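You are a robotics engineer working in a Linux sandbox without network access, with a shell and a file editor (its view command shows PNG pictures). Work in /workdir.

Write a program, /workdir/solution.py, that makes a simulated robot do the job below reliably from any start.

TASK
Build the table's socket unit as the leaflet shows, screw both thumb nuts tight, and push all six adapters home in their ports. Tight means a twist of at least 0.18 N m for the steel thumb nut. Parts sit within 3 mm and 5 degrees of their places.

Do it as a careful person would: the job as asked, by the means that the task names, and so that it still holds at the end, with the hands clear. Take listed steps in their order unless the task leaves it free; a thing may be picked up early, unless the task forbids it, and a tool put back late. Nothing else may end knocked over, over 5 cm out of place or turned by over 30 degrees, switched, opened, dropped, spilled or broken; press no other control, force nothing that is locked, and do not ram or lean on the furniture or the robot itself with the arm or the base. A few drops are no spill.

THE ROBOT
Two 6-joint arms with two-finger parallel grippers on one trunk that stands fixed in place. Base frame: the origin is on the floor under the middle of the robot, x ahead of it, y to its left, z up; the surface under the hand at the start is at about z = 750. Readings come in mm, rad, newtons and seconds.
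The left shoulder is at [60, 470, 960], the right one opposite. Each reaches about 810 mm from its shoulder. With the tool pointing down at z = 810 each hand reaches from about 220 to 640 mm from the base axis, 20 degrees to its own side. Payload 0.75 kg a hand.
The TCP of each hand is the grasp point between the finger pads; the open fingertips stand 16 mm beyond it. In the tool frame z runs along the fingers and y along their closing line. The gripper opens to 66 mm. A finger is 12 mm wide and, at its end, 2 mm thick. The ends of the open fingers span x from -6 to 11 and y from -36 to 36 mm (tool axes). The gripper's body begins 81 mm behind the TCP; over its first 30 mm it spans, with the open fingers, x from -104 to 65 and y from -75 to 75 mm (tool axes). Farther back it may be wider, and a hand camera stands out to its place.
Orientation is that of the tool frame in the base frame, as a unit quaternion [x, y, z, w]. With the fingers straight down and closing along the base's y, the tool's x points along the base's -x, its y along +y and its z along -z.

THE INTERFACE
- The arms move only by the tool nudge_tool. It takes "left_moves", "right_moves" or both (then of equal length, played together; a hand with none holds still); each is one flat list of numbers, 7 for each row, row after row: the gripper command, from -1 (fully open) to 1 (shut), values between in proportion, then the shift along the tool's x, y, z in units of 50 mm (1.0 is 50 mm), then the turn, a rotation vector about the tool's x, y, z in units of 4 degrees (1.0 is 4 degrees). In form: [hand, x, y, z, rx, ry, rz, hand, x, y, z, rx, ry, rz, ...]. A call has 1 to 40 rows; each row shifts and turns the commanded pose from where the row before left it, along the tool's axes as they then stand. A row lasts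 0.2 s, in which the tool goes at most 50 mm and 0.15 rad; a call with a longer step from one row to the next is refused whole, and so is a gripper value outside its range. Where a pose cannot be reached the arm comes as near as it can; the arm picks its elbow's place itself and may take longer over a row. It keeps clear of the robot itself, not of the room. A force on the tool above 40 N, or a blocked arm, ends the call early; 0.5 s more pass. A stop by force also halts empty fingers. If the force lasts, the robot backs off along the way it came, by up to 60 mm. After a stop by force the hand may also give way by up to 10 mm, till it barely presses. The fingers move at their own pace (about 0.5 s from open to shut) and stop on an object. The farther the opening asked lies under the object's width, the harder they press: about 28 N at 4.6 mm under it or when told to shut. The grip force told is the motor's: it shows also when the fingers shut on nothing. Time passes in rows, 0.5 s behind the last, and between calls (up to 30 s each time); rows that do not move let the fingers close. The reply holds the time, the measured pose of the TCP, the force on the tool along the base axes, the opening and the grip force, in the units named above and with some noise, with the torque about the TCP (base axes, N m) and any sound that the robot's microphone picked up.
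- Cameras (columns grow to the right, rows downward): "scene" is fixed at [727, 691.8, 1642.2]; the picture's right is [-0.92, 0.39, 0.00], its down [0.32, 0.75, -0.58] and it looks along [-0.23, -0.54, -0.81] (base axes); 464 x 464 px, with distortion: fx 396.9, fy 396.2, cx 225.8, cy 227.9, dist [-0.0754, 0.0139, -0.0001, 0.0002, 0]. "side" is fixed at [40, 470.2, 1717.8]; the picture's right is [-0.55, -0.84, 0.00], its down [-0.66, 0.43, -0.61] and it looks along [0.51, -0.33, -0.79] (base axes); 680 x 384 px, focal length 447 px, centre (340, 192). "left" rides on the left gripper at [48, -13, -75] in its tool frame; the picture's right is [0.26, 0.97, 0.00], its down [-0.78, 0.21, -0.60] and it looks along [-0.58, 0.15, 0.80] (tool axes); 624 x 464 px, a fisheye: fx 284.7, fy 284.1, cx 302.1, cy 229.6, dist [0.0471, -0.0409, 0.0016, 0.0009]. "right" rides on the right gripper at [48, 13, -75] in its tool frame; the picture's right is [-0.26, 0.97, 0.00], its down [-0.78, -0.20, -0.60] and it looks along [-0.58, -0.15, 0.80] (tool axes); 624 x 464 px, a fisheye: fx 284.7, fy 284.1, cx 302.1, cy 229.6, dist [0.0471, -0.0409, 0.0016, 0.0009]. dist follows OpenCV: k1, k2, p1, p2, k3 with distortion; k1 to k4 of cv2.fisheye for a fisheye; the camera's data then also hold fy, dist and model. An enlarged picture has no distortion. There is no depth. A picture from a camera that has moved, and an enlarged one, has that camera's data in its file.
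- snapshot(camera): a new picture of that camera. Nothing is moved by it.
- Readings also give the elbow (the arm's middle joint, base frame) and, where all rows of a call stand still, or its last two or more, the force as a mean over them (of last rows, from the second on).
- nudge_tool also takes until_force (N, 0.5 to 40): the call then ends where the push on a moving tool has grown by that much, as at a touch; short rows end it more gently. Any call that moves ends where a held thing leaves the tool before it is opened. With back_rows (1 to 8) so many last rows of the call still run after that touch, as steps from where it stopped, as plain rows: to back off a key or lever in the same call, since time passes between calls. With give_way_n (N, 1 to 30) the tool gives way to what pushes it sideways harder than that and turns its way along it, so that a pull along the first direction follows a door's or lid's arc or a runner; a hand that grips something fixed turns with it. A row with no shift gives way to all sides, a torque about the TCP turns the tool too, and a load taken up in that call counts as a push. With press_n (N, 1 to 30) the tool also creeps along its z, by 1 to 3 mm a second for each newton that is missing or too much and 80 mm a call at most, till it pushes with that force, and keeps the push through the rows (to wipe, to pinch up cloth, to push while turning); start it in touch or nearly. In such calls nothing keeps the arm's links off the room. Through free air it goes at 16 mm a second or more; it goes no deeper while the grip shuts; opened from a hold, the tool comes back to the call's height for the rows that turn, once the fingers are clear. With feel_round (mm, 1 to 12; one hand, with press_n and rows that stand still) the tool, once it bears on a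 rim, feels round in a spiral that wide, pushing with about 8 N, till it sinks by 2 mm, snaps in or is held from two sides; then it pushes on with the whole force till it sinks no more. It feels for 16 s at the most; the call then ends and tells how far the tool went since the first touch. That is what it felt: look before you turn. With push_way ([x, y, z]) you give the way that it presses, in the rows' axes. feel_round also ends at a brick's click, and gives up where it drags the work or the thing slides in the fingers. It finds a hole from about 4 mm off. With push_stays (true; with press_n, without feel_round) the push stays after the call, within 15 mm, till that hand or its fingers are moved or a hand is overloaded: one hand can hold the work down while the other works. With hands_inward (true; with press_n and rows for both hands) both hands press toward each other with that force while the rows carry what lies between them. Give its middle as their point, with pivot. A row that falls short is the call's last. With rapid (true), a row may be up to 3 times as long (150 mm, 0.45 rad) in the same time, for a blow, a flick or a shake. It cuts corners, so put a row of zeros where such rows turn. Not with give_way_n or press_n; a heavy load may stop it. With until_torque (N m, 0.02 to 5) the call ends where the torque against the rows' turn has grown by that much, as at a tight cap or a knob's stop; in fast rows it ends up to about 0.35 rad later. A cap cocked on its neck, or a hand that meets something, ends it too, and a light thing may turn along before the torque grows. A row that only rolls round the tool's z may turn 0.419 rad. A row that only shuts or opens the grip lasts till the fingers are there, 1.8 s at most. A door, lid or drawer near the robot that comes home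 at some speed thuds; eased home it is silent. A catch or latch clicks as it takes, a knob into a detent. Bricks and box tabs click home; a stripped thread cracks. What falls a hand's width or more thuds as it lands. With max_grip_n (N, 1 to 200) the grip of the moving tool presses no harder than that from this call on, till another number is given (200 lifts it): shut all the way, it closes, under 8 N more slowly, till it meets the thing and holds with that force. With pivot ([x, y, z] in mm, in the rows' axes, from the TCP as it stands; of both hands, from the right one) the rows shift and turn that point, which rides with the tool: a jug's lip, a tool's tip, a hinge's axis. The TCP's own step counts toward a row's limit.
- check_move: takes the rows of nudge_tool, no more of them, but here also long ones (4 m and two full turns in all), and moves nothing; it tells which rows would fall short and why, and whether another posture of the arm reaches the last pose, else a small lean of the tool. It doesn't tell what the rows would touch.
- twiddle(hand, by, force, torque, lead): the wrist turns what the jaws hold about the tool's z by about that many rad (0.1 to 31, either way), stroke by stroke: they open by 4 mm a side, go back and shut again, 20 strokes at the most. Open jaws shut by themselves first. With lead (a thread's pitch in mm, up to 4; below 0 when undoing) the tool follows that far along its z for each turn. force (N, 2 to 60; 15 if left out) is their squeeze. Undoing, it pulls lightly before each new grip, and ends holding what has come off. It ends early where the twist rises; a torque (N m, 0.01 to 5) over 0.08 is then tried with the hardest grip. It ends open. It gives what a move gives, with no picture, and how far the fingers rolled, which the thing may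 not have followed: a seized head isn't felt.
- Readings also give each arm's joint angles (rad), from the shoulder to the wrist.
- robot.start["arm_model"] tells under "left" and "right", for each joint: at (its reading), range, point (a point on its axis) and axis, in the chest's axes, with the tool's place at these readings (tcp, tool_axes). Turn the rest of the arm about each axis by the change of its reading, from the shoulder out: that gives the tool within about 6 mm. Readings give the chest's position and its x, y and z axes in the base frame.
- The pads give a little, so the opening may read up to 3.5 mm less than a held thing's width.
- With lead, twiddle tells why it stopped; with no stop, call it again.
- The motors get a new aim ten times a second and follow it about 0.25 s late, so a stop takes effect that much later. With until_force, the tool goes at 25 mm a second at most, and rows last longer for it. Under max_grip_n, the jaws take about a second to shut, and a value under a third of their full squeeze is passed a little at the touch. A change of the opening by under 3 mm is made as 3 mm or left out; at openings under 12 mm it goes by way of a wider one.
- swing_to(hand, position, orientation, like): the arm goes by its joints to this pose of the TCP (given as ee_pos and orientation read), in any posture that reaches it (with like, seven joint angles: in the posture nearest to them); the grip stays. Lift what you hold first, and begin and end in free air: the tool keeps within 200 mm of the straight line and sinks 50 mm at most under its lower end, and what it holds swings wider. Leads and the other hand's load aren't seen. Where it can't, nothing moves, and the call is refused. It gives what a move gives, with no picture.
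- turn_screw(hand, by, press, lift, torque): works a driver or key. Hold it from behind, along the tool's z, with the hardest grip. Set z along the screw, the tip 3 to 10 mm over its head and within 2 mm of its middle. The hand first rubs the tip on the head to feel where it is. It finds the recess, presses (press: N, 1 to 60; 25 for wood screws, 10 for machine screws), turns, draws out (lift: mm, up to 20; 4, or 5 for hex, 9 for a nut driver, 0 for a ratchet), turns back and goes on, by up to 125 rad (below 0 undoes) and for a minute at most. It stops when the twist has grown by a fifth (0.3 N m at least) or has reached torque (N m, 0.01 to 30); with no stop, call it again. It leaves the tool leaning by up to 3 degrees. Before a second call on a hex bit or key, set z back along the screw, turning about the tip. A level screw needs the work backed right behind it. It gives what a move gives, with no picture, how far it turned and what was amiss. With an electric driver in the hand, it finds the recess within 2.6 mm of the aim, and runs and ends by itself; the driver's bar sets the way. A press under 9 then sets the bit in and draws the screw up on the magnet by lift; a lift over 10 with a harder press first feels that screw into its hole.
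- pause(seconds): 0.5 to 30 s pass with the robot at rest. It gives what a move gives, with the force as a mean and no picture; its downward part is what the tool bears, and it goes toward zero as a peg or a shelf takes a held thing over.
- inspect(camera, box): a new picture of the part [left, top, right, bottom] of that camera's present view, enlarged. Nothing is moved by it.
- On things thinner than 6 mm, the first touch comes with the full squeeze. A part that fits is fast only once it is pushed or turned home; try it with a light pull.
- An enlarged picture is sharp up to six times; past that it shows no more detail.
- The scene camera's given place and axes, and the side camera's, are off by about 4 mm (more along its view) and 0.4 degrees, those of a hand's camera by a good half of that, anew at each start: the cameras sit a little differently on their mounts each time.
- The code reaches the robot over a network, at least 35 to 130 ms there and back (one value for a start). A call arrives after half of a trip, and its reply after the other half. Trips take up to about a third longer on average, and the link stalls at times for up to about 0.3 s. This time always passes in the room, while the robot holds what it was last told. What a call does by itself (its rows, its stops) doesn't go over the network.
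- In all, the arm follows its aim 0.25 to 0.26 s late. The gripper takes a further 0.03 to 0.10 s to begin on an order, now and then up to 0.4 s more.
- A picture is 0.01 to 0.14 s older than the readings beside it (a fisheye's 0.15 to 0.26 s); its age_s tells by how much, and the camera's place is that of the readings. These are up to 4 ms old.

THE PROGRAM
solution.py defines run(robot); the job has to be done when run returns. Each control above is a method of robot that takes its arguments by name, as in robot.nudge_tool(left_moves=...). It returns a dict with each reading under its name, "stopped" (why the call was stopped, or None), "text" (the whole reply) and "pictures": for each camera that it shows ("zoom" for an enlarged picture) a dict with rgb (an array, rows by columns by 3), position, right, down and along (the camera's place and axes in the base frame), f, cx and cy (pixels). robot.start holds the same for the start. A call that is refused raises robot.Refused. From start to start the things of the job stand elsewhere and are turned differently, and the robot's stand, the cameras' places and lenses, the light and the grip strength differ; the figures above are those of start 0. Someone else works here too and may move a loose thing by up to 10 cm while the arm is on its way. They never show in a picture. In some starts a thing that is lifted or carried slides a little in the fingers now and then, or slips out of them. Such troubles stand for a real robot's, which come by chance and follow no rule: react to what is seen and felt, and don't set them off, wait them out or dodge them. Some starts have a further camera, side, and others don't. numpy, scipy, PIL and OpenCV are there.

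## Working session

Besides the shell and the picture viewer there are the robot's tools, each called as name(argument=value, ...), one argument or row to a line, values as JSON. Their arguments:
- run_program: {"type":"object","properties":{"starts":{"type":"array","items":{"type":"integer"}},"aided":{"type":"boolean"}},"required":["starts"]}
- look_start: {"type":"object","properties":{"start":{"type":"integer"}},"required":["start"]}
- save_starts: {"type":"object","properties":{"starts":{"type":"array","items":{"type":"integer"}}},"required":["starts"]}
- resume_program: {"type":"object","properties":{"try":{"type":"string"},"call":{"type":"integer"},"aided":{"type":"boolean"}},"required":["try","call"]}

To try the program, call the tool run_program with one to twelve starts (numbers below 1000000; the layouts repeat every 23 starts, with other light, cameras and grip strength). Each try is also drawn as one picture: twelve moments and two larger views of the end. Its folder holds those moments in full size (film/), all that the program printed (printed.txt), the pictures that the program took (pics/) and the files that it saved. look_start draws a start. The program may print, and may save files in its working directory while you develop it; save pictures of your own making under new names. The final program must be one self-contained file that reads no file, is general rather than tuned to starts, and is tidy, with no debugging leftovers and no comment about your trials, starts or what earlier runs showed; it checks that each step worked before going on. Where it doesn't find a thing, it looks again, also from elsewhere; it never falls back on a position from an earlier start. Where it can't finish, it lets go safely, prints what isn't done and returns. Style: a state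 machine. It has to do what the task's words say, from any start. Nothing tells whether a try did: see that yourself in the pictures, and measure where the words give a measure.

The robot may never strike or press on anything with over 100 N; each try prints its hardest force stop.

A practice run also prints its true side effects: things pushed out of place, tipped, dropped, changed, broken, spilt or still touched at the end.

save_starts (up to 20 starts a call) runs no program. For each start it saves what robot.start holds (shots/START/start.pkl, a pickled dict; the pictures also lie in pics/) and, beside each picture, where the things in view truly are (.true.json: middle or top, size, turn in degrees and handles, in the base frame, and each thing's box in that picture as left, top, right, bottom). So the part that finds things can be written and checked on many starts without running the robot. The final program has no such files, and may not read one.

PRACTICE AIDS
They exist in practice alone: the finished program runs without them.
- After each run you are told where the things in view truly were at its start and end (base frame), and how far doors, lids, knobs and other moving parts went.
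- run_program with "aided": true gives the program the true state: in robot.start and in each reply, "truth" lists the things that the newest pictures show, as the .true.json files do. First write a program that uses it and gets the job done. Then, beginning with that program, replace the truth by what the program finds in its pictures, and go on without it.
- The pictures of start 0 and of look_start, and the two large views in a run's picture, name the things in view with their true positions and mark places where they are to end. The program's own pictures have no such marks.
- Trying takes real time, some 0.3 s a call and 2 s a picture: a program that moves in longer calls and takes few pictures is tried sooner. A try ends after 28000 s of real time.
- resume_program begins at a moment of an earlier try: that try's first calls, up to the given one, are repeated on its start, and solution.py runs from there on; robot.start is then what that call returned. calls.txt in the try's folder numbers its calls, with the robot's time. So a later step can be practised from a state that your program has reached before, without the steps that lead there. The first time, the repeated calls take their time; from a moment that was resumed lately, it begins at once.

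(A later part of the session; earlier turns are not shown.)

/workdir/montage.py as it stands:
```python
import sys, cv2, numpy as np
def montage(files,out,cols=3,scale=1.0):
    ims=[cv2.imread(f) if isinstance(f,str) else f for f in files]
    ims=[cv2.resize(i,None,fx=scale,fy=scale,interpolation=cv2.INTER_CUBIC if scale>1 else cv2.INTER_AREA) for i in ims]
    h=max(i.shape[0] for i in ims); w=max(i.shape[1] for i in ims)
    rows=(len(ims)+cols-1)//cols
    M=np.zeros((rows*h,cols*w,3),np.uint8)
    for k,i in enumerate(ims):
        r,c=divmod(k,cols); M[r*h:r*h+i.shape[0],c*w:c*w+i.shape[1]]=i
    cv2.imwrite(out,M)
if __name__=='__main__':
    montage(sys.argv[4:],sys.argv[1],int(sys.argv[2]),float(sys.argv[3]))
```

```bash
cd /workdir; cat dev/world.py; ls runs | tail -30
```

```text
06:40 rewrote 80_hands, 85_nuts (Fitter), 90_job (all states), confirm stage in survey. dev/crop.py cols RUN:i,j = close crop with overlay.
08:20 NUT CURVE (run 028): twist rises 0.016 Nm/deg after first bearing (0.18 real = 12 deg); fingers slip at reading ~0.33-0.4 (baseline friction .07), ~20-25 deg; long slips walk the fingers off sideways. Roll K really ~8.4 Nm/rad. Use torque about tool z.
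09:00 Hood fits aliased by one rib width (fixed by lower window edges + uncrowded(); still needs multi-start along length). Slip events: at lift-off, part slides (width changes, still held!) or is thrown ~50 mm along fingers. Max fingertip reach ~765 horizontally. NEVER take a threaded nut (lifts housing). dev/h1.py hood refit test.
"true layouts as Parts, for planning tests and aided experiments"
from hz import *
import json
def truth_list(i):
    seen={}
    for f in glob.glob(f'/workdir/shots/{i}/pics/*.true.json'):
        for t in json.load(open(f))['things']: seen[(t['name'],tuple(t['centre']))]=t
    return list(seen.values())
NAMES={'switch module':'black module','data module':'blue module','video module':'green module','network module':'yellow module','audio module':'orange module','memory stick':'blue plug','video receiver':'green plug','network adapter':'yellow plug','audio receiver':'orange plug','socket hood':'grey hood'}
def true_pose(t,p):
    c=np.array(t['centre']); R=turn(Z,rad(t['yaw']))@turn(X,rad(t['tilt']))
    lo=p.corners.min(0); hi=p.corners.max(0)
    if p.name=='black module': hi=hi+[0,0,3]
    return shift(*c)@R@shift(*-(lo+hi)/2)
def true_parts(things):
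    parts={p.name:p for p in all_parts()}
    mains=sorted([t for t in things if t['name']=='mains module'],key=lambda t:t['centre'][0]+(0 if t['foot_top_z'][0]>753 else 1000)); ch=[t for t in things if t['name']=='charger']; nuts=sorted([t for t in things if 'nut' in t['name']],key=lambda t:-t['centre'][2])
    for t in things:
        if t['name'] in NAMES: p=parts[NAMES[t['name']]]; p.pose=true_pose(t,p)
    for ts,ns in((mains,('white module','red module')),(ch,('white plug','red plug')),(nuts,('right nut','left nut'))):
        for t,n in zip(ts,ns): parts[n].pose=true_pose(t,parts[n])
    return parts
def true_housing(parts):
    w=parts['white module'].pose[:3,3]; h=parts['grey hood'].pose[:3,3]
    y0=min((-100,-50,0,50,100),key=lambda y:abs(y+5-h[1])); return shift(515 if h[0]<640 else 565,y0,750)@turn(Z,-np.pi/2)
def fill(b,i,things=None):
    P=true_parts(things or truth_list(i))
    for p in b.parts: p.pose=P[p.name].pose
    if b.housing is None: b.calibration.restart(true_housing(P))
    b.fixtures=[(b.housing@p,l,h) for p,l,h in LEAFLET_BOXES]; b.surveyed=True
    for t in b.trays: t.place_under(b.parts)
def layout_of(robot):
    t=[x for x in robot.start['truth'] if x['name']=='switch module' or x['name']=='video module' or x['name']=='socket hood']
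    return min(range(23),key=lambda i:sum(min(norm(np.subtract(x['centre'],y['centre'])) for y in truth_list(i) if y['name']==x['name']) for x in t))
if __name__=='__main__':
    for i in range(23):
        T=truth_list(i); P=true_parts(T); H=true_housing(P)
        print(i,len(T),H[:2,3],'hood',P['grey hood'].pose[:2,3],'white',P['white module'].pose[:2,3],round(np.degrees(heading(P['white module'].pose[:3,0]))),'blueA',P['blue plug'].pose[:2,3] if P['blue plug'].pose is not None else None,[(t['centre'],t['yaw'],t['tilt']) for t in T if t['name']=='charger' and abs(t['centre'][2]-761)>0])
024_start53
024_start55
024_start56
024_start60
024_start66
025_start69
025_start70
025_start71
025_start72
025_start73
025_start74
025_start75
025_start76
025_start77
025_start78
025_start79
025_start80
026_start81
026_start82
026_start83
026_start84
026_start85
026_start86
026_start87
026_start88
026_start89
026_start90
026_start91
027_start86
028_start86
```

```bash
cd /workdir; cat dev/h1.py; cat dev/hz.py; grep -h "load sup" runs/026*/log.txt | awk '{print $5}' | sort | uniq -c | awk '{printf "%s:%s ",$2,$1}'; for f in runs/026*/log.txt; do tail -1 $f; done; ls -la --time-style=full-iso runs/026_start81 | head -20
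```

```text
"refit hood pictures of runs; error along/across/up against truth"
from tr import *
import re
from dv import overlay
from montage import montage
out=[]; ims=[]; show=[a for a in sys.argv[2:]]
for d in sorted(glob.glob(f'/workdir/runs/{sys.argv[1]}*')):
    run=d.split('/')[-1]; lines=open(d+'/log.txt').read().split('\n'); L=None; ck=None; n=0; state=''; last=None
    cks=sorted(int(os.path.basename(f)[:4]) for f in glob.glob(d+'/ck/*.pkl'))
    sh=np.array([float(x) for x in re.search(r'R shift \[([^\]]*)\]','\n'.join(lines)).group(1).split()]); cnt=0
    for l in lines:
        m=re.search(r'\[(\d+)\] ([A-Z_]+) ?(.*)',l)
        if m: n=int(m.group(1)); state=m.group(2); what=m.group(3); cnt=0
        m=re.search(r'#(\d+) (load|grey hood) sup ([\d.]+).*TRUE socket hood \[([^\]]*)\]',l)
        if not m or state not in('TAKE','INSERT','CHECK') or 'hood' not in what: continue
        cnt+=1
        if cnt>2: continue
        if L is None: L=loadpics(run)
        P=L[int(m.group(1))]; job=reload_job(run,max(c for c in cks if c<=n)); b=job.hands; part=b.part('grey','hood'); part.shape=hood_shape()
        T=np.array([float(x) for x in m.group(4).split(',')])+sh; old=P.fits[0][1]; e0=apply(old,part.middle)-T; errs=[]
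        for dy in (-3,3):
            g=moved(old,(0,-e0[1]+dy,0))
            if m.group(2)=='load':
                P.arm.load=part; P.arm.load_in_view=inverse(P.pose)@g; part.pose=None; f=b.fit_load(P)
            else: f=b.fit_part(P,part,[part.turned(g,Z,rad(a)) for a in (0,-2,2)],14)
            errs.append(apply(f.pose,part.middle)-T)
        print(run[-2:],m.group(1),state[:3],m.group(2)[:4],what.split()[3] if len(what.split())>3 else '','old',e0.round(1),m.group(3),'new',errs[0].round(1),'%.1f'%errs[1][1],'%.2f'%f.support,f.count)
        if f'{run[-2:]}:{m.group(1)}' in show: ims.append(overlay(P,[(part.shape,f.pose)]))
if ims: montage(ims,'/workdir/v/m.png',2,1.2)
"""dev harness: logs calls, keeps truth, checkpoints"""
import sys,pickle,time,os,glob; sys.path.insert(0,'/workdir'); sys.path.insert(0,'/workdir/dev')
from sol import *
import sol
np.set_printoptions(suppress=True,linewidth=170,precision=2)
def fp(T): return f"{T[:3,3].round(1)} r{np.degrees(rotvec(T)).round(2)}"
class Spy:
    def __init__(s,robot,n=0):
        s._r=robot; s.start=robot.start; s.Refused=robot.Refused; s.n=n; s.log=[]; s.truth={}; s.last=robot.start; s._note(robot.start)
    def _note(s,r):
        t=r.get('truth')
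        if t:
            s.raw=t
            th=t['things'] if isinstance(t,dict) and 'things' in t else t
            if isinstance(th,dict): th=[x for v in th.values() for x in (v['things'] if isinstance(v,dict) else v)]
            s.things=th
    def __getattr__(s,name):
        if name.startswith('_') or name in('raw','things'): raise AttributeError(name)
        def f(**kw):
            s.n+=1; r=getattr(s._r,name)(**kw); s.last=r; s._note(r)
            s.log.append((s.n,name,kw,{k:v for k,v in r.items() if k!='pictures'})); return r
        return f
    def __getstate__(s): return {'n':s.n}
    def __setstate__(s,d): s.__dict__.update(d)
def checkpoint(spy,obj,tag=''):
    os.makedirs('ck',exist_ok=True); pickle.dump(obj,open(f'ck/{spy.n:04d}.pkl','wb')); print(f'[ck {spy.n} t={spy.last.get("time_s")} {tag}]')
def restore(robot,run,n):
    obj=pickle.load(open(f'/workdir/runs/{run}/ck/{n:04d}.pkl','rb')); return obj,Spy(robot,n)
def travel(rig,arm,goal,obst,balls=None,rest=1):
    q=arm.joints_for(goal) if goal.shape==(4,4) else goal
    if not arm.aim_known: rig.sync(arm)
    st=route(arm,arm.joints,q,obst,hand_balls(arm.opening) if balls is None else balls)
    rig.follow(arm,[x for a,b in zip(st,st[1:]) for x in rig.sweep(arm,a,b)],rest)
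def view(arm,target,dist,yaw,tilt,up=0.12):
    R=hand_pointing(rad(yaw),rad(tilt))@arm.mount; way=unit(R[:3,2]-up*R[:3,1])
    return frame(R[:3,:3],np.asarray(target)-dist*way)@inverse(arm.mount)
def zoombox(cx,cy,half): return [cx-half,cy-half,cx+half,cy+half]
import traceback,contextlib
HS=housing_shape()
def logged(fn):
    def run(robot):
        with open('log.txt','w',buffering=1) as f, contextlib.redirect_stdout(f):
            t=time.time(); G.clear()
            try: fn(robot)
            except Exception: traceback.print_exc(file=f); G['crash']=1
            finally:
                if 'spy' in G: pickle.dump(G['spy'].log,open('log.pkl','wb'))
                if 'pics' in G: pickle.dump(G['pics'],open('pics.pkl','wb'))
                print('real %.0f s'%(time.time()-t))
        if 'crash' in G: print('CRASH')
    return run
G={}
def keep(P,tag=''):
    "store a picture compactly"
    import copy; Q=copy.copy(P); Q.rgb=np.clip(P.rgb*P.table_colour,0,255).round().astype(np.uint8); Q.tag=tag; Q.__dict__.pop('hues',None); Q.arm=copy.copy(getattr(P,'arm',None)); Q.arm.camera=None; G.setdefault('pics',[]).append(Q)
class loadpics:
    def __init__(s,run):
        s.L=pickle.load(open(glob.glob(f'/workdir/runs/{run}*/pics.pkl')[0],'rb')); s.SH={p.name:p.shape for p in all_parts()}; s.SH['housing']=housing_shape()
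    def __len__(s): return len(s.L)
    def __getitem__(s,i):
        import copy; Q=copy.copy(s.L[i])
        if Q.rgb.ndim<3: Q.rgb=cv2.imdecode(Q.rgb,1)
        Q.fits=[(s.SH.get(a,a) if isinstance(a,str) else a,b) for a,b in getattr(Q,'fits',[])]
        Q.raw=Q.rgb; Q.rgb=Q.rgb.astype(np.float32)/Q.table_colour
        return Q
def sight(rig,arm,box,tag=''):
    P=rig.picture(arm,box); C=rig.calibration
    f=fit_shape(P,HS,C.housing,P.housing_doubt)
    pre=inverse(C.housing)@f.pose
    if f.support>0.7 and f.count>60: C.add(P,f)

    return P
BLIND=Obstacles([(np.eye(4),(340,-600,750),(900,600,830)),(np.eye(4),(660,-330,750),(900,330,1100))])
PARK=np.array([0.2,-0.3,1.75,0,1.5,0.3])
def calibrate(rig,n=5):
    C=rig.calibration; ob=BLIND
    for a in rig.arms: rig.sync(a)
    travel(rig,rig.right,PARK,ob)
    for a in rig.arms:
        s=a.side
        poses,ways=viewpoints(a,np.array([490,0,760]),330,0.45)
        travel(rig,a,first_clear(poses,effort(a.joints,a.joints_for(poses))+10*ways[:,2]+3*np.abs((poses@a.mount)[:,0,0]),ob,hand_balls(66),30),ob)
        P=rig.picture(a); best=None
        for g in label_rows(P,750):
            f=fit_shape(P,HS,g,spread(g,(5,5,4),(8,8,25))); pass
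            if best is None or f.support>best.support: best=f
        if C.housing is None: C.guess_housing(shift(*best.pose[:2,3],750)@turn(Z,heading(best.pose[:3,0])))
        C.add(P,best)
        for k in range(n):
            poses,ways=viewpoints(a,apply(C.housing,(-50*s,0,15)),240); ok=ways[:,2]<-0.6; poses=poses[ok]
            J=a.joints_for(poses); T=first_clear(poses,0.12*effort(a.joints,J)+5*(effort(a.joints,J)<0.8)-np.array([C.gain(a,j) for j in J]),ob,hand_balls(66),20)
            travel(rig,a,T,ob); pass
            sight(rig,a,apply(C.housing,box_corners((-165,-45,0),(165,45,30))))
        print(a.name,'off',np.degrees(a.offsets),'mnt',np.degrees(a.mount_error[:3]),a.mount_error[3:],'H',fp(C.housing))
        travel(rig,a,PARK,ob)

def aimbox(arm,target,mm):
    "zoom box round a point of the room"
    P=Picture.__new__(Picture); P.f,P.fy,P.centre,P.lens,P.dist=284.7,284.1,np.array([302.1,229.6]),'fisheye',np.array([0.0471,-0.0409,0.0016,0.0009]); P.pose=arm.tool@arm.mount
    u=P.pixels(np.asarray(target,float)); half=max(52,284*np.arctan(mm/norm(target-P.pose[:3,3]))); return zoombox(u[0],u[1],half)
def truth_boxes(things,skip=()):
    out=[]
    for t in things:
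        if any(t is s for s in skip): continue
        c=np.array(t['centre']); h=np.array(t['size'])/2
        if t['tilt']>20: h=np.array([h.max(),h.max(),(t['foot_top_z'][1]-t['foot_top_z'][0])/2])
        out.append((shift(*c)@turn(Z,rad(t['yaw'])),-h,h))
    return out
def fixed_boxes(H):
    return [(H,(-162,-45,0),(162,45,3.5)),(H,(-153.5,-26.2,0),(153.5,26.2,25.1)),(H,(-150,-7,0),(-136,7,38)),(H,(136,-7,0),(150,7,38)),(H,(-146,-3,0),(-140,3,60)),(H,(140,-3,0),(146,3,60)),
      (H@shift(0,150,0)@turn(X,-rad(12)),(-215,0,0),(215,150,330)),(H,(195,-130,0),(410,130,26)),(H,(-410,-130,0),(-190,130,10))]
0.50:1 0.52:1 0.53:1 0.56:2 0.59:3 0.63:1 0.65:1 0.66:2 0.68:1 0.69:7 0.70:3 0.71:4 0.72:4 0.73:5 0.74:8 0.75:5 0.76:3 0.77:7 0.78:6 0.79:5 0.80:8 0.81:15 0.82:15 0.83:13 0.84:10 0.85:16 0.86:21 0.87:23 0.88:28 0.89:34 0.90:38 0.91:34 0.92:30 0.93:22 0.94:21 0.95:20 0.96:24 0.97:14 0.98:1 real 5370 s
real 941 s
real 954 s
real 601 s
real 5048 s
real 3327 s
real 1444 s
real 5239 s
real 4447 s
real 4682 s
real 3623 s
total 28968
drwxr-xr-x  5 agent agent     4096 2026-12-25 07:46:17.994672790 +0000 .
drwxr-xr-x 70 agent agent     4096 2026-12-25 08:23:43.174754849 +0000 ..
-rw-r--r--  1 agent agent    59605 1970-01-01 00:00:00.000000000 +0000 calls.txt
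drwxr-xr-x  2 agent agent     4096 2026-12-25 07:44:52.276305795 +0000 ck
drwxr-xr-x  2 agent agent     4096 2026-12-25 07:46:17.354672766 +0000 film
-rw-r--r--  1 agent agent   988672 1970-01-01 00:00:00.000000000 +0000 film.png
-rw-r--r--  1 agent agent 10987122 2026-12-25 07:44:52.506669665 +0000 log.pkl
-rw-r--r--  1 agent agent   159904 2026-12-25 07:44:52.550669667 +0000 log.txt
drwxr-xr-x  2 agent agent    20480 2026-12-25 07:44:49.763177195 +0000 pics
-rw-r--r--  1 agent agent 17409701 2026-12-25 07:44:52.550669667 +0000 pics.pkl
-rw-r--r--  1 agent agent        0 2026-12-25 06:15:22.286406711 +0000 printed.txt
-rw-r--r--  1 agent agent      248 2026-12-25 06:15:21.910587754 +0000 solution.py
```

```bash
cd /workdir; python3 -c "
import pickle
s=pickle.load(open('shots/0/start.pkl','rb'))
for j in s['arm_model']['left']['joints'] if isinstance(s['arm_model']['left'],dict) and 'joints' in s['arm_model']['left'] else [s['arm_model']['left']]: print(j)
"; python3 dev/lg.py 026_start81 +TROUBLE '+\] [A-Z]' | tail -60
```

```text
{'at': [1.04458, 0.1665, 0.0, 1.30428, 0.00052, 1.68529, 1.03987], 'range': [[-3.05433, 3.05433], [-1.81514, 1.22173], [0.0, 0.0], [0.03491, 3.10669], [-3.05433, 3.05433], [-1.8326, 2.19911], [-3.05433, 3.05433]], 'point': [[60.0, 470.0, -48.0], [60.0, 470.0, 0.0], [60.0, 470.0, 0.0], [114.5, 376.2, 286.0], [214.4, 204.2, 306.0], [264.4, 118.1, 316.0], [263.6, 119.4, 211.2]], 'axis': [[0.0, 0.0, -1.0], [0.8647, 0.5022, 0.0], [0.0, 0.0, 0.0], [0.8647, 0.5022, 0.0], [-0.4997, 0.8604, -0.1], [0.8648, 0.5022, -0.0006], [0.0077, -0.0121, 0.9999]], 'slides': [False, False, False, False, False, False, False], 'tcp': [262.9, 120.5, 116.3], 'tool_axes': [[-1.0, 0.004, 0.0069], [0.0041, 0.9999, 0.012], [-0.0069, 0.0121, -0.9999]]}
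3263.3 [2319] TAKE blue plug right w9 50L>50L to [512 80]
3272.1 #189 blue plug sup 0.69 n 79 moved [-1.3 -0.4 1.0] [0.5 -0.5 0.5] T[499 -156 790] y-90 t0
3280 [2329] INSERT blue plug right w9 50L>50L to [512 80]
3292.2 press 3 rel [0 -1 7.7] r[-0.2 -0.2 -0.2] F [5 3 7]
3294 press 6 rel [-0.3 0.6 5.9] r[0.2 -0.0 -0.0] F [-9 -8 10]
3295.8 press 9 rel [-0.5 0.6 3.9] r[0.6 0.1 -0.3] F [-15 -13 13]
3297.6 press 10 rel [-0.6 0.4 2.9] r[0.6 0 -0.2] F [-10 -10 17]
3299.4 press 10 rel [-0.4 0.5 -1.2] r[0.3 0.0 0.2] F [7 3 13]
3304.7 [2349] CHECK blue plug
3304.7 #196 blue plug sup 0.79 n 76 moved [0.2 2.6 -1.1] [0.8 0.1 -1.4] T[513 78 816] y-91 t1
3304.7 [2351] TAKE green plug right w11 45L>45L to [512 49]
3309.3 #197 green plug sup 0.77 n 61 moved [0.6 0.3 0.4] [0.9 -0.7 -7.9] T[554 -245 795] y-90 t0
3317.2 [2360] INSERT green plug right w11 50L>50L to [512 49]
3331.2 press 3 rel [-0.5 0.7 5.1] r[0.2 -0.0 -0.1] F [0 0 5]
3333 press 6 rel [-0.4 0.8 4.2] r[0.2 -0.1 -0.2] F [14 11 7]
3334.8 press 10 rel [-0.2 0.5 4] r[0.1 -0.2 -0.2] F [-10 -8 17]
3336.6 press 15 rel [0.3 0.8 1.4] r[0.3 -0.2 -0.5] F [5 5 18]
3338.3 press 15 rel [0.3 0.8 1.1] r[0.3 -0.2 -0.5] F [3 3 19]
3340.1 press 20 rel [0.2 1.1 -0.6] r[0.1 -0.1 -0.3] F [8 7 23]
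3342 press 25 rel [0.1 1.3 -1] r[0.3 -0.2 -0.3] F [-4 -2 28]
3343.8 press 30 rel [-0.1 1.3 -1.7] r[0.2 -0.1 -0.3] F [4 5 32]
3349.5 [2383] CHECK green plug
3349.5 #204 green plug sup 0.75 n 65 moved [-1.2 -8.9 2.5] [2.6 -0.3 -0.5] T[512 44 822] y-90 t5
3349.5 TROUBLE the green plug didn't stay in its place
3349.5 [2385] RECOVER green plug
3349.5 [2385] TAKE green plug left w11 22L>25L to [512 49]
3358.3 #205 green plug sup 0.63 n 91 moved [0.5 8.1 -1.3] [1.5 -0.3 1.9] T[512 44 822] y-90 t5
3366.2 [2395] INSERT green plug left w11 21L>21L to [512 49]
3377.6 press 3 rel [-0.4 0.1 6.3] r[0.2 0.4 0.4] F [-4 4 6]
3379.4 press 6 rel [-0.4 0 5.6] r[0.2 0.5 0.4] F [4 -2 10]
3381.2 press 9 rel [-0.1 -0.1 4.6] r[0.2 0.5 0.4] F [-4 3 11]
3383 press 10 rel [-0.6 -0.2 3.7] r[0.2 0.5 0.4] F [2 -1 17]
3384.8 press 10 rel [-0.6 0 -0.5] r[0.1 0.4 0.4] F [11 -9 16]
3389.9 [2415] CHECK green plug
3389.9 #212 green plug sup 0.65 n 84 moved [-0.1 -0.1 -0.0] [-0.6 0 0.7] T[508 47 820] y-92 t0
3389.9 [2417] TAKE yellow plug right w17 35L>35L to [506 19]
3398 #213 yellow plug sup 0.94 n 79 moved [0.5 -1.2 0.3] [0 -0.6 -1.8] T[607 -246 788] y-91 t0
3405.8 [2427] INSERT yellow plug right w17 35L>35L to [506 19]
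3417.9 press 3 rel [-0.7 1 9.1] r[0.4 0.0 -0.0] F [-7 -6 6]
3419.7 press 6 rel [-0.9 1 5.7] r[0.3 0.1 -0.0] F [-13 -10 7]
3421.4 press 10 rel [-1.5 0.9 -0.6] r[0.5 -0.0 -0.0] F [-11 -10 14]
3426.5 [2445] CHECK yellow plug
3426.5 #220 yellow plug sup 0.86 n 111 moved [-0.2 -0.8 0.0] [-0.1 -0.2 -0.3] T[507 17 814] y-92 t0
3426.5 [2447] TAKE orange plug right w12 25L>25L to [506 -11]
3429 #221 orange plug sup 0.87 n 79 moved [3.6 -0.3 1.2] [-0.1 -0.4 -2.2] T[559 -156 786] y-91 t0
3437 [2456] INSERT orange plug right w12 25L>25L to [506 -11]
3448.7 press 3 rel [-1.3 1.1 9.9] r[0.3 0.2 0.2] F [-13 -11 4]
3450.4 press 10 rel [-1.6 1.3 4] r[0.4 0.2 0.0] F [-4 -4 12]
3452.2 press 10 rel [-1.5 1.1 -0.5] r[0.6 0.1 0.0] F [-8 -7 15]
3457.3 [2474] CHECK orange plug
3457.3 #228 orange plug sup 0.82 n 80 moved [-0.7 -0.7 -0.2] [-0.4 0 0] T[505 -14 811] y-92 t0
3457.3 [2476] REVIEW
3464.1 #230 white plug sup 0.95 n 187 moved [-0.3 0.7 0.2] [0.1 0 0.2] T[512 167 812] y88 t0
3464.1 #232 red plug sup 0.88 n 190 moved [-0.7 0.4 0.2] [0.8 0 0] T[510 118 812] y88 t1
3464.1 #234 blue plug sup 0.77 n 85 moved [-0.0 -0.3 -1.1] [0.3 0.4 0] T[509 79 816] y-92 t0
3467.5 #236 green plug sup 0.62 n 114 moved [-0.6 0.3 0.0] [0.1 -0.2 0.5] T[508 47 820] y-92 t0
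3467.5 #238 yellow plug sup 0.88 n 124 moved [0.4 -0.0 -1.0] [0.2 0.3 -0.1] T[507 17 814] y-92 t0
3467.5 #240 orange plug sup 0.84 n 98 moved [0.3 -0.5 -1.6] [0.6 0.5 -0.1] T[505 -14 811] y-92 t0
3467.5 [2491] FINISH orange plug
3472.5 [2493] REPORT orange plug
```

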